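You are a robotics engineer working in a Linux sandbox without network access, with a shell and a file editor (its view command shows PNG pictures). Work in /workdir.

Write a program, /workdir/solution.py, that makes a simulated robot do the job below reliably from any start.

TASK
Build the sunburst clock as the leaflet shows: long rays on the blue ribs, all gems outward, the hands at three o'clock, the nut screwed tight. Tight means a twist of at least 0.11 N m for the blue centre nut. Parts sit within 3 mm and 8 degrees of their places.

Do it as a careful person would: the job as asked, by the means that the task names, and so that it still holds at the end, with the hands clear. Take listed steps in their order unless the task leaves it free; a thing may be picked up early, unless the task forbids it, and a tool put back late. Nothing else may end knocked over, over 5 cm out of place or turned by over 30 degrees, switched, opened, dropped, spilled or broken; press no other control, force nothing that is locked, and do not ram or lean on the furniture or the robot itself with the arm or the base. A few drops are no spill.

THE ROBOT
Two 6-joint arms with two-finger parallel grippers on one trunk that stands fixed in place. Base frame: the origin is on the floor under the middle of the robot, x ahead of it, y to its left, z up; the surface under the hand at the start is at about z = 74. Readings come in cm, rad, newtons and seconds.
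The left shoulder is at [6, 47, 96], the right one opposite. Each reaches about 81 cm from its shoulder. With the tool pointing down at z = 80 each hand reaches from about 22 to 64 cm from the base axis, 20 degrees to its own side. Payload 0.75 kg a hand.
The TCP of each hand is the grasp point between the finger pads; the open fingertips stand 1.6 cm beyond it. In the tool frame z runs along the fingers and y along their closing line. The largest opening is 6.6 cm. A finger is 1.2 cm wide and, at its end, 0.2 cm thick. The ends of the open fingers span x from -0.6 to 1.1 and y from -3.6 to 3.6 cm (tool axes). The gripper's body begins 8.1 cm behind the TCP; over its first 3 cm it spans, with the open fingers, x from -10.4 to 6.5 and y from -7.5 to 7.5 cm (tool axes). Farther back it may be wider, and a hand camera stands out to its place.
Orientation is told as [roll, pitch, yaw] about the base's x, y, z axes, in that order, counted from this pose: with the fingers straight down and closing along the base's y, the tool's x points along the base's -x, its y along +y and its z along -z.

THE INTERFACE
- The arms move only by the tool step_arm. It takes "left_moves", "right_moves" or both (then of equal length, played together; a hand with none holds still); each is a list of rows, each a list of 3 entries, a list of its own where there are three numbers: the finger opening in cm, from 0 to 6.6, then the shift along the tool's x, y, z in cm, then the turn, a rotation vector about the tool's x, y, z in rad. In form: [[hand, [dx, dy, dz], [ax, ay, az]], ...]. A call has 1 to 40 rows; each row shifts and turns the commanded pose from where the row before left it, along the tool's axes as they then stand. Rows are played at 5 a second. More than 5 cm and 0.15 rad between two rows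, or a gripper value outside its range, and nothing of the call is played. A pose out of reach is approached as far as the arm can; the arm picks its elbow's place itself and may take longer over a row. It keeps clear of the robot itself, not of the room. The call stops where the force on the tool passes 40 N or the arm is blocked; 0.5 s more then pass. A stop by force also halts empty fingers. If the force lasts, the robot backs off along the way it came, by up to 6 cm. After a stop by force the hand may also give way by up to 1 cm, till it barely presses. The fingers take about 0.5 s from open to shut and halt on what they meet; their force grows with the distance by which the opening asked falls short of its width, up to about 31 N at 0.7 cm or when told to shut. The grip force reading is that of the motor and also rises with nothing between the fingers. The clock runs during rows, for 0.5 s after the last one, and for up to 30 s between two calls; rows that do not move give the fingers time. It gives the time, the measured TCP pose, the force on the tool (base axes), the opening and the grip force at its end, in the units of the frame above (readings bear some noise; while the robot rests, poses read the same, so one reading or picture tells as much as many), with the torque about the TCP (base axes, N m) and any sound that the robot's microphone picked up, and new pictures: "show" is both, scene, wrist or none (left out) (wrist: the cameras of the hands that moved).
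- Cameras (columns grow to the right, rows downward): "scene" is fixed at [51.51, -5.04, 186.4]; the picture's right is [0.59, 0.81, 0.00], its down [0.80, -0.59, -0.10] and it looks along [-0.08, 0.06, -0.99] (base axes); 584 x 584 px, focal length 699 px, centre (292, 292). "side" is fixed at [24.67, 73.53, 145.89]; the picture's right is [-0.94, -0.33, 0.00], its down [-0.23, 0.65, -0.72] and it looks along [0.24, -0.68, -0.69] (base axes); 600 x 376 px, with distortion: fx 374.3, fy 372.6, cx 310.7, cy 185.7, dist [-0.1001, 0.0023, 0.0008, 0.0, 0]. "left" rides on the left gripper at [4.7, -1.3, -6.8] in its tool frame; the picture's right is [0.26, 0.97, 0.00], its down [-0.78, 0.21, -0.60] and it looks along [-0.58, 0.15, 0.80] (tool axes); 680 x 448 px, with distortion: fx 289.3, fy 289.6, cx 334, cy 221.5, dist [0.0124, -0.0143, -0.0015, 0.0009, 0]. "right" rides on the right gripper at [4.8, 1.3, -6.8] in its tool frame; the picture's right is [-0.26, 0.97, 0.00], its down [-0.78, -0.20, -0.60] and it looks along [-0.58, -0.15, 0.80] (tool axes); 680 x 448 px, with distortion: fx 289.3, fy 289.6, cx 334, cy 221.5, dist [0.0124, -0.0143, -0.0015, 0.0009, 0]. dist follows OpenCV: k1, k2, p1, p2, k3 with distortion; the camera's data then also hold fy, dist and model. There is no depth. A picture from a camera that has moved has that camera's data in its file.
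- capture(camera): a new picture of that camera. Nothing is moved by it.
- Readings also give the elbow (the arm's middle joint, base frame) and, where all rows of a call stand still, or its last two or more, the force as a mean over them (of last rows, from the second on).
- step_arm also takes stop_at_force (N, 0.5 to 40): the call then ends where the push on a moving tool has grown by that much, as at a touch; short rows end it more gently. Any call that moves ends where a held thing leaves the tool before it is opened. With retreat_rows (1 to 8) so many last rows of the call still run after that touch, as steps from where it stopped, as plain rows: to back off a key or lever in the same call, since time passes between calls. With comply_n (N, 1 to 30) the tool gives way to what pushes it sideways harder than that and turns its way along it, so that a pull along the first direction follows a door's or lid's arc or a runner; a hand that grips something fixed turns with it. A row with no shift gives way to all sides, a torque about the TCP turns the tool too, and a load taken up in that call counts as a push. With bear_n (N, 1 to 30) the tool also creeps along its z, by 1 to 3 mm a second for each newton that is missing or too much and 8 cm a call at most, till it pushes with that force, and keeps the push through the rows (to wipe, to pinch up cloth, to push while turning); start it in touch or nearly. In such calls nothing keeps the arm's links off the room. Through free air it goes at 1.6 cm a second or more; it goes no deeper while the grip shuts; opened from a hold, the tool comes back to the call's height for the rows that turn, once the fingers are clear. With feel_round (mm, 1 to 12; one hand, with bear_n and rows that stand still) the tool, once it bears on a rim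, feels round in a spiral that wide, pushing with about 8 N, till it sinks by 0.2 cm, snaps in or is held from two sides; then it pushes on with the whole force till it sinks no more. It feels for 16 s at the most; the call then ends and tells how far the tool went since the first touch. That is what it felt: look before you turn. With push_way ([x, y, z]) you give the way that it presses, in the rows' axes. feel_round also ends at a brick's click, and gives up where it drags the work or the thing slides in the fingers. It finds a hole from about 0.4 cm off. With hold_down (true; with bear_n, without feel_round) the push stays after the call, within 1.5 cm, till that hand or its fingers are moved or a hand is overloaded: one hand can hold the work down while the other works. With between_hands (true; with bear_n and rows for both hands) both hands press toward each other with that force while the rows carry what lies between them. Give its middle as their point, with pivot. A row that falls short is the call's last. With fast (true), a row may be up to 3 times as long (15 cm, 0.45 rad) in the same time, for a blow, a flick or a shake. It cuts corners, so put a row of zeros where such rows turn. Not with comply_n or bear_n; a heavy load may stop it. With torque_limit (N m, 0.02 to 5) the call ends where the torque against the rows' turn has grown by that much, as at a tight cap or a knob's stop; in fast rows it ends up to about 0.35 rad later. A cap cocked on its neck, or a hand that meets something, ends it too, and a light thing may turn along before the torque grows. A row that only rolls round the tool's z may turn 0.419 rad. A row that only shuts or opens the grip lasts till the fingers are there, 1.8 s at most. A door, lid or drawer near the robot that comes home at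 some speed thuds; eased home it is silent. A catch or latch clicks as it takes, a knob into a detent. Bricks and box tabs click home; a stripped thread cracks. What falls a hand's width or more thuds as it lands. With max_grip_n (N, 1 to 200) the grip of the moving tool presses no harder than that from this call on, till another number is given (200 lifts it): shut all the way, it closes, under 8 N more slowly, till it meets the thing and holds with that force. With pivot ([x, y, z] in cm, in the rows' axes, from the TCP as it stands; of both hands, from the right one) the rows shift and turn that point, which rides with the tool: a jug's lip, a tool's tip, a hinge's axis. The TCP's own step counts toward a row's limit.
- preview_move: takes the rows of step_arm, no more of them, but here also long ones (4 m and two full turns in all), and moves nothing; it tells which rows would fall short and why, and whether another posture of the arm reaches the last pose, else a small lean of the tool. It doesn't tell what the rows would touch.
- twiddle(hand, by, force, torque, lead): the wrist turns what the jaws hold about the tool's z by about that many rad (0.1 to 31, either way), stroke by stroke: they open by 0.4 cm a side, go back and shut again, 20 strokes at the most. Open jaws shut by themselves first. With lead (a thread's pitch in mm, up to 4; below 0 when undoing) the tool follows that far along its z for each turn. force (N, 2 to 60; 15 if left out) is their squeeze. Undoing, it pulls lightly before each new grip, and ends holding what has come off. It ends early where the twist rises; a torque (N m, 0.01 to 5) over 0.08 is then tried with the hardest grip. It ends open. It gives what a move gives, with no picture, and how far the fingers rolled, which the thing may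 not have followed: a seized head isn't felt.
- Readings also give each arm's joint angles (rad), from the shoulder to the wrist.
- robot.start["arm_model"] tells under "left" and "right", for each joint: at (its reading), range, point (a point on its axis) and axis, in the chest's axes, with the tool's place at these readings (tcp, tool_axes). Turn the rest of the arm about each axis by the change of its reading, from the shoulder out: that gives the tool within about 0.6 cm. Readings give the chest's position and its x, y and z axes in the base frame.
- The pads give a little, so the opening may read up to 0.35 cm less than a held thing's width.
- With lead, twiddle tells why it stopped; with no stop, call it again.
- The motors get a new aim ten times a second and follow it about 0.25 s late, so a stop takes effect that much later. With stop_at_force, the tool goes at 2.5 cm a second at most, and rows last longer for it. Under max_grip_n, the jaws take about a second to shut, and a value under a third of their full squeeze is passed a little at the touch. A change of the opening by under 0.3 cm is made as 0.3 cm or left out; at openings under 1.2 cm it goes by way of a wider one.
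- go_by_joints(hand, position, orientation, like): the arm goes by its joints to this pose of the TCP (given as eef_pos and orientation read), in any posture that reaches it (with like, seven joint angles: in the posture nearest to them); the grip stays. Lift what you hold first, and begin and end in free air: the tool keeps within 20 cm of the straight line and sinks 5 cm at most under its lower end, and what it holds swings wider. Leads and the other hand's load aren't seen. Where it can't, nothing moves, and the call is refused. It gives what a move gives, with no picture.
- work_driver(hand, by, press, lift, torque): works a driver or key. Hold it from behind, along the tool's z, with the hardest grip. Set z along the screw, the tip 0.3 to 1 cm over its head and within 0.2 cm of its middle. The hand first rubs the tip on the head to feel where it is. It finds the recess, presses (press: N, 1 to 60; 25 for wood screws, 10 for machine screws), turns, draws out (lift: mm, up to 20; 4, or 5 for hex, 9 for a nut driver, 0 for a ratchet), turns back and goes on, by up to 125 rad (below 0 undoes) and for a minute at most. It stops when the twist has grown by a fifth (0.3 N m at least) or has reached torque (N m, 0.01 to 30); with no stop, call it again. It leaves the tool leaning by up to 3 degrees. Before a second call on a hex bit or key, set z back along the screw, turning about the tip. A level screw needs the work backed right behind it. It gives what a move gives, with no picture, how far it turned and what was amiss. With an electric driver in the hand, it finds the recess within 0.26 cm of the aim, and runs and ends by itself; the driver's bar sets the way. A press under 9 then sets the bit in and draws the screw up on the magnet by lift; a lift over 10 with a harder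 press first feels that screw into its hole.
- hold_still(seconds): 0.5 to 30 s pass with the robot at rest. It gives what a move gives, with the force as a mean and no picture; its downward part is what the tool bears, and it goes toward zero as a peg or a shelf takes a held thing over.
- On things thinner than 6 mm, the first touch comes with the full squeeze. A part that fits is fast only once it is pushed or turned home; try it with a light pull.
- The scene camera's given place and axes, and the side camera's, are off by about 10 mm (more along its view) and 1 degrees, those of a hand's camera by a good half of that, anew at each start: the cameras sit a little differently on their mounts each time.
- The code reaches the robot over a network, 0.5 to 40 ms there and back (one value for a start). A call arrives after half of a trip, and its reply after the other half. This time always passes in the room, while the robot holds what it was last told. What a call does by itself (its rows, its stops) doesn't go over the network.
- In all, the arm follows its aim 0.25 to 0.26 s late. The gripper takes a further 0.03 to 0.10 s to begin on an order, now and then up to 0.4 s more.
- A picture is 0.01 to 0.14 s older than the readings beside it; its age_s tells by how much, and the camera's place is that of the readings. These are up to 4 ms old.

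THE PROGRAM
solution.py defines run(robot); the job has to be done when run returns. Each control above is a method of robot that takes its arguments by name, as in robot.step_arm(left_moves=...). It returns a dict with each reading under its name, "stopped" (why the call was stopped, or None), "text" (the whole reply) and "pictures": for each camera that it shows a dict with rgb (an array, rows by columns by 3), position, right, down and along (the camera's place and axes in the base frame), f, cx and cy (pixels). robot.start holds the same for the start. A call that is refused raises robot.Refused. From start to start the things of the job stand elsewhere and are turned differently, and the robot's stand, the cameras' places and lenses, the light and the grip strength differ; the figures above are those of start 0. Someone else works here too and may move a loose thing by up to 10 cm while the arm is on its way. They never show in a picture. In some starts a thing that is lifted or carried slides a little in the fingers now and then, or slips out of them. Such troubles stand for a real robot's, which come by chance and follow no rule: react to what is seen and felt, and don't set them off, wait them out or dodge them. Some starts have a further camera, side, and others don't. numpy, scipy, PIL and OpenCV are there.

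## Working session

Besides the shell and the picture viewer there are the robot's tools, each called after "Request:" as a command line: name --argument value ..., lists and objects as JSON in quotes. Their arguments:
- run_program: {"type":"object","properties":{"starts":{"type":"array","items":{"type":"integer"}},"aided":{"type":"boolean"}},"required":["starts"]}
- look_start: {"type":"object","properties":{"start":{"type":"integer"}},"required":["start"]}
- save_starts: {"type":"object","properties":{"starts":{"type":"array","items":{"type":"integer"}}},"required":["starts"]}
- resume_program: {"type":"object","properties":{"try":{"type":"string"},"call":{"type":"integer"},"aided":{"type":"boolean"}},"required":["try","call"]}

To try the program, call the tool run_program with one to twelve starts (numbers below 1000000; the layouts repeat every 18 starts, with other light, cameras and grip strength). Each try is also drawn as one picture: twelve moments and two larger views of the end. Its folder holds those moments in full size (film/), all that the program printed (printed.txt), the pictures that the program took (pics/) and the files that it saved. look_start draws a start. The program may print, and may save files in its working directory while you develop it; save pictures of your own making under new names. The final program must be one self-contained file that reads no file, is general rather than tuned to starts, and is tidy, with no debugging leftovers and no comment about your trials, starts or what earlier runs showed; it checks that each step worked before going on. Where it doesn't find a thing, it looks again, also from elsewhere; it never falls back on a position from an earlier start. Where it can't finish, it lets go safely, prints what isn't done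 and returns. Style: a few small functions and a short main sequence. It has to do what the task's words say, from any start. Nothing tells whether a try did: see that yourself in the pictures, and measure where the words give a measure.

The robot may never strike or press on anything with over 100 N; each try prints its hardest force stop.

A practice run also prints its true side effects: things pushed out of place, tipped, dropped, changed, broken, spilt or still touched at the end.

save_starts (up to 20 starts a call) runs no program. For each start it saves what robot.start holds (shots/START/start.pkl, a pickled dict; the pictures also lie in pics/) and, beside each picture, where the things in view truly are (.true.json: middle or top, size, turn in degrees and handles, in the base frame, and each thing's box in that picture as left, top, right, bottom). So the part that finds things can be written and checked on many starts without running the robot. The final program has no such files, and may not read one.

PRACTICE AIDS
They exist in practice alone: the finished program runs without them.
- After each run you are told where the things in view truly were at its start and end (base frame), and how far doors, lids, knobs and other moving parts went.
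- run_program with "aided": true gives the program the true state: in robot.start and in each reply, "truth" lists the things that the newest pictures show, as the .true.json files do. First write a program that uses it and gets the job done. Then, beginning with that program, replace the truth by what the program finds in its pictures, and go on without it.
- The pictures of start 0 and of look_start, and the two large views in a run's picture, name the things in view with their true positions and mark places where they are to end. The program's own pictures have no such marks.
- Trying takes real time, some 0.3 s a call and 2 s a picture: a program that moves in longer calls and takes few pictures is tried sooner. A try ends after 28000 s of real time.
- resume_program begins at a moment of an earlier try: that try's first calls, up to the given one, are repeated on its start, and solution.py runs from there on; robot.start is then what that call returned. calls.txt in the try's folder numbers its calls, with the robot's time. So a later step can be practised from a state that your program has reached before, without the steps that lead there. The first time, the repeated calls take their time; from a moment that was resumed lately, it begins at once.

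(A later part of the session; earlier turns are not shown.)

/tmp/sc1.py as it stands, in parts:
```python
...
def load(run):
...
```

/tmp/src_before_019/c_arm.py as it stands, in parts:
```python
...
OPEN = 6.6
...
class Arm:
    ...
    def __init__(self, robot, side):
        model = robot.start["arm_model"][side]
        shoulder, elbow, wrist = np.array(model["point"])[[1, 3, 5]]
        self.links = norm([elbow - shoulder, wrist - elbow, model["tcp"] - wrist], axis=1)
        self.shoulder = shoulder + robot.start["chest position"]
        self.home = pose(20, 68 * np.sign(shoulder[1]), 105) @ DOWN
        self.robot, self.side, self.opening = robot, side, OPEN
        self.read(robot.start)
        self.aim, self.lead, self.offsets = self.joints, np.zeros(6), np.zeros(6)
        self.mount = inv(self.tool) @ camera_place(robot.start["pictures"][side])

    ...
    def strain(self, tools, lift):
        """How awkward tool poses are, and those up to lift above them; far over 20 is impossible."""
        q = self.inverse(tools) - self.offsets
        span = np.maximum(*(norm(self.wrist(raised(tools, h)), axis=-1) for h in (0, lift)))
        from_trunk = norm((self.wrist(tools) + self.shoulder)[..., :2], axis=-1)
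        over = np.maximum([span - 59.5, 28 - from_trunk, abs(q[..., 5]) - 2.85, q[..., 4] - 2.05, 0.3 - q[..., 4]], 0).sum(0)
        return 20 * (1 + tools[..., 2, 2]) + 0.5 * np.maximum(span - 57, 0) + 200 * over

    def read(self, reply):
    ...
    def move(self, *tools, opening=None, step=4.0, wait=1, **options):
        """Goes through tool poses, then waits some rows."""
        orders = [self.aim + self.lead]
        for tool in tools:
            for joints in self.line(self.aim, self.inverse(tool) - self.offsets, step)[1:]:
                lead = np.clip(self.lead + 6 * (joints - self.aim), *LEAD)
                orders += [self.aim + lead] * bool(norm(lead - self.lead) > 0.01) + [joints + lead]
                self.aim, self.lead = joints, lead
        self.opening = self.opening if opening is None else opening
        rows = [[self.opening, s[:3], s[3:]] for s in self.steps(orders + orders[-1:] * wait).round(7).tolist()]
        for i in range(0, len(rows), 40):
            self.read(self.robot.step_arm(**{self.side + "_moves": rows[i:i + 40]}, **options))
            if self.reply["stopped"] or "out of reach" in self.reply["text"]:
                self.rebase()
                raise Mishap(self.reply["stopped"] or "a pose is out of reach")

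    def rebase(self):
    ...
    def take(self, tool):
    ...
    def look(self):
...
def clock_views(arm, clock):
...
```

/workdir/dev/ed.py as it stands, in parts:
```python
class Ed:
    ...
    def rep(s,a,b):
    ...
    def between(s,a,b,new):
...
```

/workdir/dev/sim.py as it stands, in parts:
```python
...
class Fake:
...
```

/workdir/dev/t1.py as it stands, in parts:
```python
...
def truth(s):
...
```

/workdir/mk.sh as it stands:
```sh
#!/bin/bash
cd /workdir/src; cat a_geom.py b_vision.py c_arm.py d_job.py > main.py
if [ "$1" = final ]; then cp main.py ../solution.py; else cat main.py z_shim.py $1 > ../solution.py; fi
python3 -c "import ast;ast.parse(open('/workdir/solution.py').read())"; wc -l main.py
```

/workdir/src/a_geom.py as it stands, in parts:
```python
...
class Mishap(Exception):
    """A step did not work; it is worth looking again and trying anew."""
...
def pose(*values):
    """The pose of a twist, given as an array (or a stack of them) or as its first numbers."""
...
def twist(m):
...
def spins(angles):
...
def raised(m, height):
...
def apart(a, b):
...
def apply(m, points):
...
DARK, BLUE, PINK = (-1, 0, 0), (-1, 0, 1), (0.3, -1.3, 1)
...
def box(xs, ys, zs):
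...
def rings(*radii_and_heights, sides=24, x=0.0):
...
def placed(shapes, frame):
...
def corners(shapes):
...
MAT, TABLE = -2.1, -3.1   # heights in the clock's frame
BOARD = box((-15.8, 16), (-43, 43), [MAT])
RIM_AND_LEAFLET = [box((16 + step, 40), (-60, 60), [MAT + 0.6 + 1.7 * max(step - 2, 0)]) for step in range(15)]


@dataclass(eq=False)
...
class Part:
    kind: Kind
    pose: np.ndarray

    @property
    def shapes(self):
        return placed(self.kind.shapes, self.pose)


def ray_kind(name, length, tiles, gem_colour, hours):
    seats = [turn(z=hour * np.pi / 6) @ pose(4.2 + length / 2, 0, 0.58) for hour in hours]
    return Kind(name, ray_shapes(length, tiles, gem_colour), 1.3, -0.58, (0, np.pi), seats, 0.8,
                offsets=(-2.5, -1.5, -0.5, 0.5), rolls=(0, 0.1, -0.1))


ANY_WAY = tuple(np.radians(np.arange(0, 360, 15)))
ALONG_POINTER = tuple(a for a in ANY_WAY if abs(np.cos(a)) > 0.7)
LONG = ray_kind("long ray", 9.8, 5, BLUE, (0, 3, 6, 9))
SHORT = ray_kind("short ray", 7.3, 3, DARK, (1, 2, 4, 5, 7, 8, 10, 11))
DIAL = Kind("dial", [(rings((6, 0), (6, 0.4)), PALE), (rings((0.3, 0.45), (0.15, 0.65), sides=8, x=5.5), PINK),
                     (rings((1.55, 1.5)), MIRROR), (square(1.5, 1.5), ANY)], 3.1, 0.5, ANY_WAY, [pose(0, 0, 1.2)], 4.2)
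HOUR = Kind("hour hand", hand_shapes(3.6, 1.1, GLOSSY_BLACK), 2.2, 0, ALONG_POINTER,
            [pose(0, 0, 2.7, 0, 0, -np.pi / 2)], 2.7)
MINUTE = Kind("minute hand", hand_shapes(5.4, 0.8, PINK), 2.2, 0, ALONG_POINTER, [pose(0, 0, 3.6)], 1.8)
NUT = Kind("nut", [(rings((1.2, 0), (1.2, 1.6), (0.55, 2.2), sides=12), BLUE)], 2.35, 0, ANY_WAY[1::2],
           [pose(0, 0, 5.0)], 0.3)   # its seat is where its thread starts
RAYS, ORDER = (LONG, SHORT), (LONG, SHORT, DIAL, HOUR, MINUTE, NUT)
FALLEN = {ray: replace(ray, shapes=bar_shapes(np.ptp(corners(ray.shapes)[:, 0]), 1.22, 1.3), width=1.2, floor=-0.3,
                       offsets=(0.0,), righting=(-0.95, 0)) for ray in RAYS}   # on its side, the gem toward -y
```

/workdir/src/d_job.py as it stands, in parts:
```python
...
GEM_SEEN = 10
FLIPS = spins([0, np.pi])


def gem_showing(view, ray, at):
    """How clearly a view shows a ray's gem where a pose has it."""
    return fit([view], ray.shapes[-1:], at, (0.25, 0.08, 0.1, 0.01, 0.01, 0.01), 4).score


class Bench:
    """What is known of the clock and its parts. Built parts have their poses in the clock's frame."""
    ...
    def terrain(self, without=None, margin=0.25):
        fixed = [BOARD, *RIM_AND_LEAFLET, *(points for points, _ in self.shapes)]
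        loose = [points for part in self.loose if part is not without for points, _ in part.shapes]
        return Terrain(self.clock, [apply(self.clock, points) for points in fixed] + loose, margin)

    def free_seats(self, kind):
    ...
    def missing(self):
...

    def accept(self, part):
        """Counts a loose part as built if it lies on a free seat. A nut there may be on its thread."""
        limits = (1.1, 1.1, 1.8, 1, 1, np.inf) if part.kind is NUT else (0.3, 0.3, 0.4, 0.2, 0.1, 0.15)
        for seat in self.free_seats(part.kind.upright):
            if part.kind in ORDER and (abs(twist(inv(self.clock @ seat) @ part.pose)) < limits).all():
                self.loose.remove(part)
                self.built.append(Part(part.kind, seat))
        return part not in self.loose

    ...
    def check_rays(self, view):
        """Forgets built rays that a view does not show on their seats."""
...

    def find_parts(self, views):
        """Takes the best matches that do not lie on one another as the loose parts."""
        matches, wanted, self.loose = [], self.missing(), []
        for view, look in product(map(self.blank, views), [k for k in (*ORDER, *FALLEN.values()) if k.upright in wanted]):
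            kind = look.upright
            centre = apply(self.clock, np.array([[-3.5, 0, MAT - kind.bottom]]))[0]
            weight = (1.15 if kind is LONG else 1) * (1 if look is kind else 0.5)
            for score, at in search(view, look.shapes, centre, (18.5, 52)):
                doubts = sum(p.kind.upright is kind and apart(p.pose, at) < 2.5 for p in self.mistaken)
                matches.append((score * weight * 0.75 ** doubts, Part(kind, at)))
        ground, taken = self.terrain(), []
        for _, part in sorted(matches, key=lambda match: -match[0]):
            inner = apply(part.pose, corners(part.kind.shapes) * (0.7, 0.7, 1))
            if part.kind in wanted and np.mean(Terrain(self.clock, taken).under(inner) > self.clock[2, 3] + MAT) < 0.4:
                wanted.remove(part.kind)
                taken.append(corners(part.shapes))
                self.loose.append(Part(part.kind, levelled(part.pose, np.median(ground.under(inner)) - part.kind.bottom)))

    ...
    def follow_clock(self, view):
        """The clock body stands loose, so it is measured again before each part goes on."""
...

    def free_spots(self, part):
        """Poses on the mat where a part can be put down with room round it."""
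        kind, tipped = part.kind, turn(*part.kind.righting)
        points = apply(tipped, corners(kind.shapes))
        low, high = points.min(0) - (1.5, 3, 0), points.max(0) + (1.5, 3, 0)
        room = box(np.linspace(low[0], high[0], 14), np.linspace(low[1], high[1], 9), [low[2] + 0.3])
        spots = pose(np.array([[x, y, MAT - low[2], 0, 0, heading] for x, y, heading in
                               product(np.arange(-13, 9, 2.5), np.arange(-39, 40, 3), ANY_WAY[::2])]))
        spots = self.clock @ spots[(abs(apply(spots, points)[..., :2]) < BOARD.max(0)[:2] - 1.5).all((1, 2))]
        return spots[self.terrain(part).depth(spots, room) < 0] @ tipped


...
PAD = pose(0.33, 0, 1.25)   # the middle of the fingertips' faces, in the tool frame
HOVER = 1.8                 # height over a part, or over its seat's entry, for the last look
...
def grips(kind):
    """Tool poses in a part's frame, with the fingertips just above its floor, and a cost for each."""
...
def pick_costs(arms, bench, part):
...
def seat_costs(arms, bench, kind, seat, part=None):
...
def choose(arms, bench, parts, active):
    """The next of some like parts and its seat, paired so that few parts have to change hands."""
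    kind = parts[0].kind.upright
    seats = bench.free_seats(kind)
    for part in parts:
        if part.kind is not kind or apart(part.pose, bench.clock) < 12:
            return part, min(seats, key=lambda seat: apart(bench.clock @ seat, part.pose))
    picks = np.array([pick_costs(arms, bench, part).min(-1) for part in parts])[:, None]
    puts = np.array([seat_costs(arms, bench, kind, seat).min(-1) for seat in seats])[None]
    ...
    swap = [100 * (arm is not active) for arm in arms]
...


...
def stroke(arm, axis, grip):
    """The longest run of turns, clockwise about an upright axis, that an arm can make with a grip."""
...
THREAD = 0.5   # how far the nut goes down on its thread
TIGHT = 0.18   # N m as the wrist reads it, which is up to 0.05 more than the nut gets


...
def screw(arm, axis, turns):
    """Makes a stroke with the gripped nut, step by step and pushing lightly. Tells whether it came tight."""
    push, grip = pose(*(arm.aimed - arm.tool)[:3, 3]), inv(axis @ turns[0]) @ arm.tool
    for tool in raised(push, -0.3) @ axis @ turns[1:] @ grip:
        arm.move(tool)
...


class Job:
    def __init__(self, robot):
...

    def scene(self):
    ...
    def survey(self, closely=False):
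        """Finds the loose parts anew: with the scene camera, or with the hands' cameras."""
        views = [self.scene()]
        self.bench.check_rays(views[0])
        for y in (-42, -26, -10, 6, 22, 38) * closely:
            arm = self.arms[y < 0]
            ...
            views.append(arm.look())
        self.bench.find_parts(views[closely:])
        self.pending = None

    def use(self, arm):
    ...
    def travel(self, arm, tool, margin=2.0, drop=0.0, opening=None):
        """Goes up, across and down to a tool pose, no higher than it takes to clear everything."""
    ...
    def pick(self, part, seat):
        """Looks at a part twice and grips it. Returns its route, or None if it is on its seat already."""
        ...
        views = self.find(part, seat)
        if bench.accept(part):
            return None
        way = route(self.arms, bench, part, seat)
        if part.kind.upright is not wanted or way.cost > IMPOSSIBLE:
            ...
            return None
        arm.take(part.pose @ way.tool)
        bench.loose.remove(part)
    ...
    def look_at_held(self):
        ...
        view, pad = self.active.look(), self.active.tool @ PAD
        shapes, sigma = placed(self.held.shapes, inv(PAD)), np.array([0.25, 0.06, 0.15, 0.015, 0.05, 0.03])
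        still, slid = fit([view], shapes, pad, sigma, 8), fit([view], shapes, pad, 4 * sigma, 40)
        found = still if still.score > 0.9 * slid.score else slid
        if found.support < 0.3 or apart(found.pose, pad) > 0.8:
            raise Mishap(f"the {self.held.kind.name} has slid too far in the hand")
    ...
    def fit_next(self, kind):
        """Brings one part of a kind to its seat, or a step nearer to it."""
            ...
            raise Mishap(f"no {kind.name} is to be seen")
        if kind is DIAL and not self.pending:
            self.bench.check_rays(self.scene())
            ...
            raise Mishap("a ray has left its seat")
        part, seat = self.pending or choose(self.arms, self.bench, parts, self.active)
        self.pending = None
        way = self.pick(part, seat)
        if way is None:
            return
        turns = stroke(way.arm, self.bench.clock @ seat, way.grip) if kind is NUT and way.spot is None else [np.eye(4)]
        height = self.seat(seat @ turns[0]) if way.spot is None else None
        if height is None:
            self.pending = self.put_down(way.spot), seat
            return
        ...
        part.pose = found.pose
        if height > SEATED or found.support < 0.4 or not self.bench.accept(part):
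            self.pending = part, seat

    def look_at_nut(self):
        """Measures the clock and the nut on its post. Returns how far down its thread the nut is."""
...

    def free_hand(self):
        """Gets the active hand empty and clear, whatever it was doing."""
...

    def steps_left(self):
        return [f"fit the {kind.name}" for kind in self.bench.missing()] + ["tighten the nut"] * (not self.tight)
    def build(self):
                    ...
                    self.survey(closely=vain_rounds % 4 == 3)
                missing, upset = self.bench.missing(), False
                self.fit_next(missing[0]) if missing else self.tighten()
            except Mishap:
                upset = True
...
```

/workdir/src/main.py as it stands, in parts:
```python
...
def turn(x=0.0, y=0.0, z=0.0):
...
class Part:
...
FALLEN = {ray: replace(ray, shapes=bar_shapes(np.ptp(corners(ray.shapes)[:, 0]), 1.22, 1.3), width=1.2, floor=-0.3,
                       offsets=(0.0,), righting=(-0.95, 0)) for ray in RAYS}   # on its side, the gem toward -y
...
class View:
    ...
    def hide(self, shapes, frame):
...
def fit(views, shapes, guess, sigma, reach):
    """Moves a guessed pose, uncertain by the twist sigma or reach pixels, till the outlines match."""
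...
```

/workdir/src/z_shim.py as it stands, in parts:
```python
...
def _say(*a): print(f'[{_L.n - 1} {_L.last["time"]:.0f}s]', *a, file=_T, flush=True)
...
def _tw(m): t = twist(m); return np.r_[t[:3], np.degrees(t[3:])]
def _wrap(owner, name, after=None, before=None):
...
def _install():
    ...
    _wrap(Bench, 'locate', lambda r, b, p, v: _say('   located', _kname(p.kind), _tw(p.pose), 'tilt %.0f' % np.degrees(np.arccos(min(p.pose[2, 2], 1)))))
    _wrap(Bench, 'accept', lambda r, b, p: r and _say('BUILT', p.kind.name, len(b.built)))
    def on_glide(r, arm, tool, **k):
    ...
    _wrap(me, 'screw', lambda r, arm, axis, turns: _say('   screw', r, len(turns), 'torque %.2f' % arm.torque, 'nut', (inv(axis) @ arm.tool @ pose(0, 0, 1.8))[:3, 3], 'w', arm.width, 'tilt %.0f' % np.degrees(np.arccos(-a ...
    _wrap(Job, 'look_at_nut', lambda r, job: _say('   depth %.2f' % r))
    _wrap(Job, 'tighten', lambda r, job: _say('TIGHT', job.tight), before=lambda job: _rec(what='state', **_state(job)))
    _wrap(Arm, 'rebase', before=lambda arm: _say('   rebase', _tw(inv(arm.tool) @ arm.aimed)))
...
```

```bash
cd /workdir; cat > /tmp/sl2.py <<'E'
import pickle,numpy as np
np.set_printoptions(precision=2, suppress=True, linewidth=200)
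O=pickle.load(open('/tmp/sl_019_start18.pkl','rb'))+pickle.load(open('/tmp/sl_019_start26.pkl','rb'))
print(len(O))
ra=np.array([o[5]/o[3] for o in O]); print('no slide: slid/still',np.quantile(ra,[0,.1,.5,.9,.97,1]))
for o in O:
    if o[5]>1.05*o[3] and np.abs(o[6][:3]).max()>.12: print('  false',o[:3],'%.0f %.2f %.0f'%o[3:6],o[6])
print('slide:')
bad=lambda t: abs(t[0])>.2 or abs(t[2])>.25 or abs(t[4])>.08
print('still bad',sum(bad(o[10]) for o in O),'slid bad',sum(bad(o[12]) for o in O))
for k in (1,1.05,1.1,1.2,1.3,1.5):
    print(k,'chosen bad',sum(bad(o[12] if o[11]>k*o[8]+10 else o[10]) for o in O),'false',sum(bad(o[6]) and o[5]>k*o[3]+10 for o in O))
for o in O:
    if bad(o[10]): print(o[:3],'true %.0f'%o[3],'d',o[7][[0,2,4]],'still %.0f %.2f'%o[8:10],o[10][[0,2,4]],'slid %.0f'%o[11],o[12][[0,2,4]],'r %.2f'%(o[11]/o[8]))
E
python3 /tmp/sl2.py | cut -c1-190 | head -70
```

```text
90
no slide: slid/still [-0.49  0.98  1.01  1.03  1.08  1.15]
  false ('019_start21', 224, 6) 189 0.62 218 [ 0.34 -0.02 -0.39  0.    0.05  0.  ]
  false ('019_start26', 305, 3) 58 0.47 66 [ 0.09  0.06 -0.18  0.   -0.06  0.01]
slide:
still bad 30 slid bad 19
1 chosen bad 12 false 2
1.05 chosen bad 15 false 1
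1.1 chosen bad 15 false 0
1.2 chosen bad 17 false 0
1.3 chosen bad 18 false 0
1.5 chosen bad 23 false 0
('019_start18', 42, 8) true 302 d [-0.68 -0.06  0.13] still 208 0.64 [-0.95 -0.22  0.12] slid 300 [ 0.01 -0.02  0.  ] r 1.44
('019_start18', 87, 8) true 126 d [-0.47 -0.01  0.08] still 95 0.61 [-0.36  0.    0.06] slid 123 [-0.  0. -0.] r 1.30
('019_start18', 103, 8) true 247 d [-0.47 -0.13  0.09] still 177 0.79 [-0.67 -0.09  0.04] slid 255 [ 0.01 -0.01 -0.  ] r 1.44
('019_start18', 171, 6) true 114 d [-0.44 -0.39  0.14] still 71 0.31 [-0.01 -0.47  0.13] slid 113 [-0.01  0.01 -0.  ] r 1.60
('019_start18', 187, 6) true 211 d [-0.56 -0.22 -0.07] still 88 0.44 [-1.02 -0.26 -0.03] slid 209 [-0.    0.01 -0.  ] r 2.38
('019_start18', 204, 6) true 252 d [ 0.68 -0.21 -0.12] still 169 0.50 [ 0.71 -0.06 -0.12] slid 244 [ 1.06  0.37 -0.02] r 1.44
('019_start18', 224, 6) true 381 d [-0.51 -0.31  0.03] still 180 0.45 [-1.13  0.01  0.02] slid 382 [-0.  0.  0.] r 2.12
('019_start18', 256, 6) true 188 d [ 0.23 -0.26  0.11] still 188 0.83 [ 0.26 -0.32  0.03] slid 186 [ 0.   -0.01  0.  ] r 0.99
('019_start18', 281, 6) true 243 d [ 0.46 -0.3  -0.11] still 236 0.70 [ 0.07 -0.4  -0.09] slid 246 [-0.01  0.02  0.01] r 1.04
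('019_start18', 300, 4) true 194 d [ 0.54 -0.31 -0.09] still 119 0.70 [ 0.26  0.08 -0.06] slid 136 [ 0.6   0.22 -0.13] r 1.14
('019_start21', 42, 8) true 381 d [-0.62 -0.11 -0.09] still 275 0.61 [-1.17 -0.25  0.  ] slid 388 [-0.    0.01 -0.  ] r 1.41
('019_start21', 88, 8) true 171 d [ 0.44 -0.36 -0.02] still 129 0.50 [ 0.41 -0.37 -0.02] slid 173 [-0.  0. -0.] r 1.34
('019_start21', 106, 8) true 185 d [-0.61 -0.35  0.05] still 71 0.40 [-0.74 -0.18  0.12] slid 191 [-0.03  0.05 -0.01] r 2.69
('019_start21', 224, 6) true 189 d [ 0.56 -0.26 -0.02] still 214 0.67 [ 0.33 -0.38  0.05] slid 224 [ 0.34 -0.4   0.06] r 1.05
('019_start21', 252, 6) true 449 d [-0.47 -0.08  0.15] still 238 0.46 [-1.13  0.21  0.03] slid 448 [ 0. -0.  0.] r 1.88
('019_start25', 112, 8) true 126 d [-0.36 -0.23  0.14] still 109 0.76 [-0.43 -0.1   0.06] slid 127 [ 0.07 -0.1  -0.05] r 1.16
('019_start26', 42, 8) true 187 d [-0.68 -0.06  0.13] still 112 0.48 [-1.09 -0.2   0.04] slid 185 [ 0.03 -0.1   0.02] r 1.65
('019_start26', 74, 8) true 250 d [-0.47 -0.01  0.08] still 207 0.89 [-0.5   0.21  0.15] slid 204 [-1.19  0.16  0.14] r 0.98
('019_start26', 94, 8) true 175 d [-0.47 -0.13  0.09] still 146 0.82 [-0.57 -0.05  0.05] slid 168 [-1.06  0.04  0.07] r 1.16
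('019_start26', 142, 6) true 71 d [-0.44 -0.39  0.14] still 43 0.40 [-0.26 -0.37  0.15] slid 73 [-0.03  0.1  -0.02] r 1.69
('019_start26', 246, 6) true 44 d [-0.33 -0.34  0.  ] still 28 0.19 [-0.64 -0.32  0.02] slid 26 [-1.65 -0.44  0.25] r 0.90
('019_start26', 260, 6) true 189 d [ 0.46 -0.3  -0.11] still 181 0.54 [ 0.06 -0.29 -0.09] slid 196 [-0.    0.02  0.01] r 1.08
('019_start26', 305, 3) true 58 d [ 0.6  -0.08 -0.13] still 56 0.57 [ 0.09 -0.18 -0.09] slid 67 [ 0.09 -0.16 -0.07] r 1.19
('019_start30', 109, 6) true 460 d [-0.61 -0.35  0.05] still 165 0.39 [-1.26  0.09 -0.03] slid 464 [ 0.   -0.01  0.  ] r 2.81
('019_start30', 262, 6) true 317 d [-0.63 -0.25  0.09] still 172 0.43 [-0.49 -0.22  0.05] slid 317 [ 0.05 -0.14 -0.03] r 1.85
('019_start32', 150, 8) true 87 d [-0.36 -0.23  0.14] still 71 0.66 [-0.48 -0.07  0.08] slid 91 [ 0.08 -0.06 -0.05] r 1.29
('019_start32', 167, 6) true 109 d [ 0.6  -0.3   0.03] still 94 0.82 [ 0.31 -0.17 -0.  ] slid 107 [-0.   -0.    0.01] r 1.14
('019_start32', 186, 6) true 401 d [ 0.66 -0.28  0.  ] still 189 0.89 [ 0.48 -0.1  -0.03] slid 289 [ 1.17 -0.    0.01] r 1.53
('019_start32', 265, 6) true 44 d [ 0.57 -0.08 -0.03] still 39 0.65 [ 0.64 -0.12 -0.04] slid 25 [-1.07  0.24  0.04] r 0.64
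('019_start32', 327, 6) true 20 d [ 0.51 -0.28  0.01] still 26 0.60 [ 0.12 -0.26  0.03] slid 31 [-0.14  0.32 -0.04] r 1.20
```

```bash
cd /workdir/dev; cat > /tmp/mx.py <<'E'
import sys; sys.path.insert(0,'/workdir/dev')
from t1 import *
for s in range(18):
    T=sorted(truth(s),key=lambda t:t['centre'][0])
    print(s,len(T),[(t['name'][:5],t['centre'],t['yaw'],t['tilt']) for t in T if t['centre'][0]<29][:4])
E
python3 /tmp/mx.py | cut -c1-260
```

```text
0 16 [('short', [27.7, 25.0, 75.8], -180.0, 0), ('short', [28.7, -31.2, 75.8], -2.0, 0)]
1 16 []
2 16 []
3 16 []
4 16 []
5 16 []
6 16 []
7 16 [('short', [25.8, -26.5, 74.6], 25.0, 90), ('short', [26.2, 36.5, 74.6], -15.0, 90)]
8 16 []
9 16 []
10 16 [('short', [28.3, 28.9, 75.8], 173.0, 0)]
11 16 []
12 16 []
13 16 [('short', [26.7, -40.4, 74.8], 180.0, 0), ('short', [28.4, -28.8, 75.8], -177.0, 0)]
14 16 []
15 16 [('short', [27.0, -42.7, 75.6], 154.0, 26)]
16 16 []
17 16 [('short', [28.4, 30.7, 75.8], -28.0, 0)]
```

```bash
cd /workdir; grep -n "route\|out of reach\|located\|NEXT" runs/019_start25/trace.txt | sed -n '/\[13[0-9] /,$p' | cut -c1-220 | head -24; echo; grep -n "route\|out of reach\|located\|NEXT" runs/019_start21/trace.txt | grep -B5 "out of reach" | cut -c1-220 | head -30; grep -c "out of reach" runs/01[348]_start*/trace.txt
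```

```text
302:[133 332s] NEXT long ray
303:[133 332s] route long ray [ 40.03 -21.48  75.65] right grip [-1.17  0.    1.22] tilt 0 to [-0.  -9.1] None
328:[135 339s]    located long ray [ 39.93 -21.63  75.65  -0.06   0.21 178.37] tilt 0
332:[137 346s]    located long ray~ [ 39.93 -21.59  75.57  -0.16   0.14 178.55] tilt 0
335:[137 346s] route long ray~ [ 39.93 -21.59  75.57] right grip [0.33 0.   1.5 ] tilt 0 to [-0.  -9.1] [ 32.59 -18.34  75.94 -32.89 -55.76 108.43]
338:[139 352s]    located long ray~ [ 39.94 -21.62  75.65  -0.05   0.03  -1.5 ] tilt 0
342:[144 362s] !! step_arm None ["right hand out of reach, approached as far as the arm can: row 2 (row 2: the arm would meet the robot's body; short by 0.8 cm and 0.0 rad)"]
344:[144 362s] MISHAP a pose is out of reach
345:[145 364s] !! step_arm None ["right hand out of reach, approached as far as the arm can: row 7 (row 7: the arm would meet the robot's body; short by 0.3 cm and 0.0 rad)"]
347:[145 364s] MISHAP a pose is out of reach
348:[147 367s] !! step_arm None ["right hand out of reach, approached as far as the arm can: row 1 (row 1: the arm would meet the robot's body; short by 0.4 cm and 0.0 rad)"]
350:[147 367s] MISHAP a pose is out of reach
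351:[149 370s] !! step_arm None ["right hand out of reach, approached as far as the arm can: row 1 (row 1: the arm would meet the robot's body; short by 0.9 cm and 0.017 rad)"]
353:[149 370s] MISHAP a pose is out of reach
354:[150 372s] !! step_arm None ["right hand out of reach, approached as far as the arm can: row 7 (row 7: the arm would meet the robot's body; short by 0.3 cm and 0.0 rad)"]
356:[150 372s] MISHAP a pose is out of reach
357:[152 376s] !! step_arm None ["right hand out of reach, approached as far as the arm can: row 1 (row 1: the arm would meet the robot's body; short by 0.5 cm and 0.0 rad)"]
359:[152 376s] MISHAP a pose is out of reach
360:[154 379s] !! step_arm None ["right hand out of reach, approached as far as the arm can: row 1 (row 1: the arm would meet the robot's body; short by 0.6 cm and 0.0 rad)"]
362:[154 379s] MISHAP a pose is out of reach
363:[156 382s] !! step_arm None ["right hand out of reach, approached as far as the arm can: row 1 (row 1: the arm would meet the robot's body; short by 0.6 cm and 0.0 rad)"]
365:[156 382s] MISHAP a pose is out of reach
366:[157 384s] !! step_arm None ["right hand out of reach, approached as far as the arm can: row 8 (row 8: the arm would meet the robot's body; short by 0.3 cm and 0.0 rad)"]
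368:[157 384s] MISHAP a pose is out of reach

448:[195 467s]    located short ray [ 35.77 -36.08  75.53  -0.24  -0.29 -12.09] tilt 0
463:[207 488s] NEXT short ray
464:[207 488s] route short ray [ 35.06 -30.93  75.5 ] right grip [-2.46  0.    1.05] tilt 33 to [3.93 6.8 ] None
477:[209 495s]    located short ray [ 34.68 -30.94  75.5   -0.09  -0.1   -7.53] tilt 0
479:[209 495s] route short ray [ 34.68 -30.94  75.5 ] right grip [-2.46  0.    1.05] tilt 33 to [3.93 6.8 ] None
480:[210 499s] !! step_arm None ["right hand out of reach, approached as far as the arm can: row 5 (row 5: the arm would meet the robot's body; short by 2.1 cm and 0.0 rad)"]
482:[210 499s] MISHAP a pose is out of reach
--
621:[277 655s]    located short ray [36.62 13.64 75.42  0.07  0.05 90.93] tilt 0
638:[292 688s] NEXT short ray
639:[292 688s] route short ray [ 35.08 -31.01  75.5 ] right grip [-1.46  0.    1.05] tilt 33 to [3.93 6.8 ] None
652:[294 693s]    located short ray [ 34.68 -30.96  75.47   0.11   0.03  -7.79] tilt 0
654:[294 693s] route short ray [ 34.68 -30.96  75.47] right grip [-1.46  0.    1.05] tilt 33 to [3.93 6.8 ] None
655:[295 696s] !! step_arm None ["right hand out of reach, approached as far as the arm can: row 4 (row 4: the arm would meet the robot's body; short by 1.7 cm and 0.0 rad)"]
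657:[295 696s] MISHAP a pose is out of reach
670:[299 706s] NEXT short ray
671:[299 706s] route short ray [ 35.24 -30.83  75.5 ] right grip [-1.46  0.    1.05] tilt 33 to [3.93 6.8 ] None
684:[301 716s]    located short ray [ 34.69 -30.93  75.48   0.11  -0.07  -7.84] tilt 0
686:[301 716s] route short ray [ 34.69 -30.93  75.48] right grip [-1.46  0.    1.05] tilt 33 to [3.93 6.8 ] None
687:[302 718s] !! step_arm None ["right hand out of reach, approached as far as the arm can: row 4 (row 4: the arm would meet the robot's body; short by 2.2 cm and 0.0 rad)"]
689:[302 718s] MISHAP a pose is out of reach
702:[306 728s] NEXT short ray
703:[306 728s] route short ray [ 35.24 -30.83  75.5 ] right grip [-1.46  0.    1.05] tilt 33 to [3.93 6.8 ] None
716:[308 738s]    located short ray [ 34.68 -30.91  75.49   0.17   0.03  -7.74] tilt 0
718:[308 738s] route short ray [ 34.68 -30.91  75.49] right grip [-1.46  0.    1.05] tilt 33 to [3.93 6.8 ] None
719:[309 741s] !! step_arm None ["right hand out of reach, approached as far as the arm can: row 4 (row 4: the arm would meet the robot's body; short by 2.2 cm and 0.0 rad)"]
721:[309 741s] MISHAP a pose is out of reach
--
772:[345 829s] route short ray [ 60.49 -30.58  75.5 ] right grip [-1.04  0.    1.23] tilt 6 to [3.93 6.8 ] [ 41.74 -16.41  75.5    0.     0.     0.4 ]
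799:[352 855s] NEXT short ray
runs/013_start0/trace.txt:0
runs/013_start13/trace.txt:0
runs/013_start14/trace.txt:0
runs/013_start3/trace.txt:0
runs/013_start7/trace.txt:0
runs/013_start8/trace.txt:0
runs/014_start0/trace.txt:0
runs/014_start14/trace.txt:8
runs/014_start3/trace.txt:0
runs/014_start7/trace.txt:1
runs/014_start8/trace.txt:0
runs/018_start0/trace.txt:0
runs/018_start12/trace.txt:0
runs/018_start14/trace.txt:0
runs/018_start15/trace.txt:4
runs/018_start3/trace.txt:0
runs/018_start8/trace.txt:0
```

```bash
cd /workdir/src; cat ../dev/ed.py; cat > /tmp/e1.py <<'E'
import sys; sys.path.insert(0,'/workdir/dev')
from ed import Ed
with Ed('a_geom.py') as e:
    e.rep('''RIM_AND_LEAFLET = [box((16 + step, 40), (-60, 60), [MAT + 0.6 + 1.7 * max(step - 2, 0)]) for step in range(15)]
''','''RIM_AND_LEAFLET = [box((16 + step, 40), (-60, 60), [MAT + 0.6 + 1.7 * max(step - 2, 0)]) for step in range(15)]
TRUNK = [box((0, 21), (-80, 80), [85]), *(rings((12.5, 94), x=6) + (0, y, 0) for y in (-47, 47))]   # in the base frame
''')
    e.rep('''offsets=(-2.5, -1.5, -0.5, 0.5), rolls''','''offsets=(-2.5,) * (length > 8) + (-1.5, -0.5, 0.5), rolls''')
with Ed('c_arm.py') as e:
    e.rep('''        self.robot, self.side, self.opening = robot, side, OPEN
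''','''        self.robot, self.side, self.opening = robot, side, OPEN
        self.missed = []   # tool poses that it failed to get to
''')
    e.rep('''        return 20 * (1 + tools[..., 2, 2]) + 0.5 * np.maximum(span - 57, 0) + 200 * over
''','''        misses = sum((apart(tools, m) < 12) & (norm((tools - m)[..., :3, :3], axis=(-2, -1)) < 0.25) for m in self.missed)
        return 20 * (1 + tools[..., 2, 2]) + 0.5 * np.maximum(span - 57, 0) + 200 * over + 7 * misses
''')
    e.rep('''                self.rebase()
                raise Mishap(self''','''                self.missed.append(self.aimed)
                self.rebase()
                raise Mishap(self''')
with Ed('d_job.py') as e:
    e.rep('''    return fit([view], ray.shapes[-1:], at, (0.25, 0.08, 0.1, 0.01, 0.01, 0.01), 4).score
''','''    gem, colour = ray.shapes[-1]
    return min(fit([view], [(gem, c)], at, (0.25, 0.08, 0.1, 0.01, 0.01, 0.01), 4).score for c in {colour, DARK})
''')
    e.rep('''FLIPS = spins([0, np.pi])
''','''FLIPS = spins([0, np.pi])
PLAY = np.array([0.2, 0.2, 0.26, 0.14, 0.07, 0.2])   # the twist by which a seated part may seem to be off
''')
    e.rep('''for points in fixed] + loose, margin)''','''for points in fixed] + loose + TRUNK, margin)''')
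    e.between('''    def accept(self, part):''','''    def find_parts(self, views):''','''    def accept(self, part, slack):
        """Counts a loose part as built if it lies on a free seat. A nut there may be on its thread."""
        limits = (1.1, 1.1, 1.8, 1, 1, np.inf) if part.kind is NUT else slack * PLAY
        for seat in self.free_seats(part.kind.upright):
            if part.kind in ORDER and (abs(twist(inv(self.clock @ seat) @ part.pose)) < limits).all():
                part.pose = seat
                self.loose.remove(part)
                self.built.append(part)
                return True
        return False

    def reject(self, part, at):
        part.pose = at
        self.built.remove(part)
        self.loose.append(part)

    def on_clock(self, part):
        return apart(part.pose, self.clock) < 12

    def blank(self, view):
        """Takes the built rays out of a view while others are sought, lest they pass for loose ones."""
        for part in self.built * any(map(self.free_seats, RAYS)):
            view.hide([(corners(part.kind.shapes) * (1.05, 1.3, 1), None)], self.clock @ part.pose)
        return view

''')
    e.rep('''    def free_spots(self, part):''','''    def measure_built(self, parts, views):
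        """Fits built parts in some views, each of which is first put right by the clock that it shows."""
        for view in views:
            found = fit([view], self.shapes, self.clock, (0.3, 0.3, 0.2, 0.01, 0.01, 0.02), 10)
            view.place = self.clock @ inv(found.pose) @ view.place
        for part in parts:
            later = [p for p in self.built[self.built.index(part) + 1:] if p.kind not in RAYS]
            cover = [(apply(inv(part.pose), points), None) for p in later for points, _ in p.shapes]
            yield fit(views, part.kind.shapes + cover, self.clock @ part.pose, (0.3, 0.2, 0.25, 0.05, 0.08, 0.12), 10)

    def free_spots(self, part):''')
    e.rep('''or apart(part.pose, bench.clock) < 12:''','''or bench.on_clock(part):''')
    e.rep('''TIGHT = 0.18   # N m as the wrist reads it, which is up to 0.05 more than the nut gets
''','''SNUG, TIGHT = 0.17, 0.3   # N m as the wrist reads it, which is up to 0.05 more than the nut gets
ASKEW = 0.08   # a hand that is turned by more than this is worth straightening
''')
    e.between('''    for tool in raised(push, -0.3)''','''class Job:''','''    snug_steps = 0
    for tool in raised(push, -0.3) @ axis @ turns[1:] @ grip:
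        arm.move(tool)
        snug_steps += arm.torque > SNUG
        if arm.torque > TIGHT or snug_steps == 3:
            return True
    return False


''')
    e.rep('''        views = [self.scene()]
        self.bench.check_rays(views[0])
        for y in (-42, -26, -10, 6, 22, 38) * closely:''','''        views = [] if closely else [self.scene()]
        for y in (-42, -26, -10, 6, 22, 38) * closely:''')
    e.rep('''        self.bench.find_parts(views[closely:])
        self.pending = None
''','''        self.bench.find_parts(views)
        self.pending = None

    def inspect(self, parts):
        """Measures built parts from three sides. Returns their fits."""
        arm, views = self.active or self.arms[0], []
        for tool in clock_views(arm, self.bench.clock)[::3]:
            self.travel(arm, tool, margin=3, opening=OPEN)
            views.append(arm.look())
        return list(self.bench.measure_built(parts, views))

    def recheck(self, parts):
        """Counts built parts as loose again unless they prove to be home. Tells whether all do."""
        bench = self.bench
        faulty = [(part, found.pose) for part, found in zip(parts, self.inspect(parts))
                  if found.support < 0.35 or (abs(twist(inv(bench.clock @ part.pose) @ found.pose)) > PLAY).any()]
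        for part, at in faulty:
            bench.reject(part, at)
            self.pending = None
        return not faulty
''')
    e.rep('''        if bench.accept(part):
            return None
        way = route''','''        if bench.accept(part, slack=2.5) and (part.kind is NUT or self.recheck([part])):
            return None
        way = route''')
    e.rep('''        if bench.accept(part):
            return None
        arm.take''','''        arm.take''')
    e.between('''        shapes, sigma = placed(self.held.shapes''','''        if found.support < 0.3 or apart''','''        shapes = placed(self.held.shapes, inv(PAD))
        still = fit([view], shapes, pad, (0.25, 0.06, 0.15, 0.015, 0.05, 0.03), 8)
        slid = fit([view], shapes, pad, (0.8, 0.06, 0.5, 0.015, 0.2, 0.03), 40)
        found = slid if slid.score > 1.15 * still.score + 10 else still
''')
    e.between('''        if kind is DIAL and not self.pending:''','''        part, seat = self.pending or''','')
    e.between('''        way = self.pick(part, seat)
        if way is None:''','''        if height is None:''','''        way = self.pick(part, seat)
        if way is None:
            return
        direct = way.spot is None and not (kind is DIAL and self.bench.on_clock(part))   # the rays get a look first
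        turns = stroke(way.arm, self.bench.clock @ seat, way.grip) if kind is NUT and direct else [np.eye(4)]
        height = self.seat(seat @ turns[0]) if direct else None
''')
    e.rep('''not self.bench.accept(part):''','''not self.bench.accept(part, slack=1.5):''')
    e.between('''    def look_at_nut(self):''','''    def free_hand(self):''','''    @property
    def nut(self):
        return raised(self.bench.clock @ NUT.seats[0], -THREAD / 2)

    def turn_nut(self, arm, grip, turns):
        """Looks at the nut, grips it for a stroke and lets go. Tells whether it is both low and tight."""
        self.travel(arm, raised(self.nut @ turns[0] @ grip, HOVER + THREAD), margin=0.5, opening=NUT.width + 1.2)
        view = arm.look()
        self.bench.follow_clock(view)
        found = fit([view], NUT.shapes, self.nut, (0.15, 0.15, 0.4, 0.02, 0.02, 0.3), 10)
        if found.support < 0.3:
            self.bench.built.pop()
            raise Mishap("the nut has come off the post")
        arm.take(self.nut @ turns[0] @ grip)
        tight = screw(arm, self.nut, turns)
        arm.grip(NUT.width + 1.2)
        return tight and found.pose[2, 3] < self.nut[2, 3]

    def drag(self):
        """The angle by which the nut has taken the hands along, clockwise."""
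        hands = [part for part in self.bench.built if part.kind in (HOUR, MINUTE)]
        return max(-twist(inv(self.bench.clock @ part.pose) @ found.pose)[5]
                   for part, found in zip(hands, self.inspect(hands)))

    def tighten(self):
        """Screws the nut down till two strokes running find it tight. That takes the hands along in their
        play; easing the nut by a few degrees brings them back, and leaves it about twice as tight as asked."""
        arms = sorted(self.arms, key=lambda arm: arm is not self.active)
        arm, grip = max(product(arms, grips(NUT)[0][:7]), key=lambda choice: len(stroke(choice[0], self.nut, choice[1])))
        turns = stroke(arm, self.nut, grip)
        if any(all(self.turn_nut(arm, grip, turns) for _ in range(2)) for _ in range(200 // len(turns))):
            drag = self.drag()
            for _ in range(3):
                if drag > ASKEW:
                    self.turn_nut(arm, grip, turns[1::-1])
                    drag = self.drag()
            self.tight = drag < 1.5 * ASKEW

''')
    e.rep('''    def steps_left(self):''','''    def next_step(self, doubtful):
        """The rays are rechecked when in doubt and before the dial goes on, unless it lies over them."""
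        bench = self.bench
        covered = DIAL not in bench.missing() or any(p.kind is DIAL and bench.on_clock(p) for p in bench.loose)
        if bench.built and not covered and (doubtful or bench.missing()[0] is DIAL):
            self.recheck(bench.built[:])
        self.fit_next(bench.missing()[0]) if bench.missing() else self.tighten()

    def steps_left(self):''')
    e.rep('''                missing, upset = self.bench.missing(), False
                self.fit_next(missing[0]) if missing else self.tighten()
''','''                upset = False
                self.next_step(doubtful=vain_rounds % 4 == 3)
''')
with Ed('z_shim.py') as e:
    e.rep("lambda r, b, p: r and _say('BUILT', p.kind.name, len(b.built)))","lambda r, b, p, slack: r and _say('BUILT', p.kind.name, len(b.built), slack))\n    _wrap(Bench, 'reject', lambda r, b, p, at: _say('REJECT', p.kind.name, _tw(inv(b.clock) @ at)))\n    _wrap(Job, 'drag', lambda r, job: _say('DRAG %.1f' % np.degrees(r)))")
    e.rep("    _wrap(Job, 'look_at_nut', lambda r, job: _say('   depth %.2f' % r))\n","")
E
python3 /tmp/e1.py; cd ..; ./mk.sh
```

```text
class Ed:
    def __init__(s,p): s.p='/workdir/src/'+p; s.t=open(s.p).read()
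    def rep(s,a,b):
        assert s.t.count(a)==1,(s.t.count(a),a); s.t=s.t.replace(a,b)
    def between(s,a,b,new):
        assert s.t.count(a)==1,(s.t.count(a),a); i=s.t.index(a); j=s.t.index(b,i) if b else len(s.t); s.t=s.t[:i]+new+s.t[j:]
    def __enter__(s): return s
    def __exit__(s,e,*a):
        if not e: open(s.p,'w').write(s.t)
1141 main.py
```

```bash
cd /workdir/src; cat > /tmp/e2.py <<'E'
import sys; sys.path.insert(0,'/workdir/dev')
from ed import Ed
with Ed('d_job.py') as e:
    e.rep('''Tells whether it is both low and tight."""''','''Tells whether it came tight."""''')
    e.rep('''        return tight and found.pose[2, 3] < self.nut[2, 3]
''','''        if tight and found.pose[2, 3] > self.nut[2, 3]:
            raise Mishap("the nut jams high on its thread")
        return tight
''')
E
python3 /tmp/e2.py; cd ..; ./mk.sh; cat > /tmp/reach.py <<'E'
import sys; sys.path.insert(0,'/workdir/dev')
from sim import *
np.set_printoptions(precision=1, suppress=True, linewidth=200)
for n in map(int,sys.argv[1:]):
    f=Fake(n,[]); arms=list(f.arms.values()); b=Bench(f.clock)
    for p in f.parts:
        if p.pose[2,2]<.3: p.kind=FALLEN[p.kind]; p.pose=p.pose@turn(x=-np.pi/2)
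    b.loose=f.parts
    picks=[pick_costs(arms,b,p).min() for p in f.parts]
    seats=[]
    for k in ORDER:
        for s in k.seats:
            b.built=[Part(kk,ss) for kk in ORDER[:ORDER.index(k)+1] for ss in kk.seats if ss is not s]
            seats.append(seat_costs(arms,b,k,s).min())
    print(n,'picks',np.sort(picks)[-4:],'seats',np.array(seats))
E
cd dev; python3 /tmp/reach.py 0 1 2 3 4 5 6 7 8 & python3 /tmp/reach.py 9 10 11 12 13 14 15 16 17; wait
```

```text
1143 main.py
9 picks [0.2 0.2 0.2 0.5] seats [2.  1.2 0.  0.  3.4 2.2 0.7 0.3 0.  0.  0.5 2.3 0.5 0.5 0.6 1.8]
10 picks [0.2 0.2 0.2 1.5] seats [0.6 0.3 0.  0.  0.8 0.9 0.1 0.  0.  0.  0.  0.1 0.2 0.2 0.2 0.2]
11 picks [0.2 0.2 0.2 0.2] seats [3.1 0.  0.  0.6 4.3 1.2 0.  0.  0.4 0.4 3.  3.  0.7 0.7 0.7 3.2]
12 picks [0.2 0.2 0.2 0.2] seats [3.1 0.  0.  0.6 4.3 1.2 0.  0.  0.4 0.4 3.  3.  0.7 0.7 0.9 3.2]
13 picks [0.2 1.5 1.5 5.6] seats [0.6 0.3 0.  0.  0.8 0.9 0.1 0.  0.  0.  0.  0.1 0.2 0.2 0.2 0.2]
14 picks [0.2 0.3 2.1 4. ] seats [2.3 2.4 0.  0.  4.  2.4 3.  0.1 0.  0.  1.2 3.  0.7 0.7 0.7 2.2]
15 picks [0.4 0.4 0.4 0.7] seats [0.  0.  0.  0.  0.  0.  0.  0.  0.  0.  0.  0.  0.2 0.2 0.2 0.2]
16 picks [0.2 0.2 0.2 0.2] seats [4.4 0.3 0.1 0.1 4.  3.9 0.1 0.1 0.  0.  3.  8.6 1.3 1.3 1.3 5. ]
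17 picks [0.2 0.2 0.2 0.2] seats [2.2 0.  0.  0.  2.3 1.  0.  0.  0.  0.  0.1 2.4 0.7 0.7 0.7 2. ]
0 picks [0.2 0.2 1.5 1.5] seats [2.2 0.  0.  0.  2.3 0.9 0.  0.  0.  0.  0.1 2.4 0.7 0.7 0.7 2. ]
1 picks [0.2 0.2 1.5 3.2] seats [0.7 0.6 0.  0.  1.  0.9 0.1 0.  0.  0.  0.  0.2 0.2 0.2 0.2 0.2]
2 picks [0.2 0.2 0.2 2.7] seats [2.1 1.2 0.  0.  2.2 2.2 0.7 0.3 0.  0.  0.5 2.3 0.7 0.6 0.6 1.8]
3 picks [0.2 0.2 0.2 0.4] seats [4.4 0.3 0.1 0.1 4.  4.  0.1 0.1 0.  0.  3.  8.6 1.3 1.3 1.3 5. ]
4 picks [0.3 1.1 2.1 4.5] seats [2.3 2.4 0.  0.  4.  2.4 3.  0.1 0.  0.  1.2 3.1 0.7 0.7 0.7 2.2]
5 picks [0.2 0.2 0.2 0.2] seats [4.4 0.3 0.1 0.1 4.  3.9 0.1 0.1 0.  0.  3.  8.6 1.3 1.3 1.3 5. ]
6 picks [0.2 0.2 0.2 0.4] seats [0.1 0.1 0.  0.  0.1 0.1 0.  0.  0.  0.  0.  0.  0.2 0.2 0.2 0.2]
7 picks [ 0.2  0.2  4.3 11.2] seats [0.6 0.3 0.  0.  0.8 0.9 0.1 0.  0.  0.  0.  0.1 0.2 0.2 0.2 0.2]
8 picks [0.2 0.2 0.2 0.2] seats [1.3 0.  0.  0.1 0.8 0.  0.  0.  0.  0.1 1.9 1.6 0.3 0.3 0.3 0.8]
```

```bash
cd /workdir/dev; (timeout 550 python3 sim.py 7 2>&1 | tail -5) & (timeout 550 python3 sim.py 3 slip3 slide6 move8 slip14 2>&1 | tail -5); wait; for s in 7 3; do grep "MISHAP\|STUCK\|REJECT\|DRAG\|TIGHT\|Error" /tmp/sim$s/trace.txt | cut -c1-150; done
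```

```text
cpu 100 sim 1113.300000000084 calls 642
seated 15 picks 42 screwed 40.54848813560067
Stopped because a step fails again and again. Not done: fit the hour hand, fit the minute hand, fit the nut, tighten the nut
cpu 100 sim 881.0000000000535 calls 451
seated 13 picks 20 screwed 0
[638 1104s] DRAG -0.3
[638 1104s] TIGHT True
[74 151s] MISHAP left the tool
[150 298s] MISHAP the long ray has slid too far in the hand
[245 458s] MISHAP left the tool
[365 695s] MISHAP the hour hand is not where it was
[371 709s] MISHAP the hour hand is not where it was
[389 745s] MISHAP the hour hand is not where it was
[397 763s] MISHAP the hour hand is not where it was
[403 777s] MISHAP the hour hand is not where it was
[409 791s] MISHAP the hour hand is not where it was
[427 827s] MISHAP the hour hand is not where it was
[433 843s] MISHAP the hour hand is not where it was
[439 857s] MISHAP the hour hand is not where it was
[447 873s] MISHAP the hour hand is not where it was
[447 873s] STUCK a step fails again and again
```

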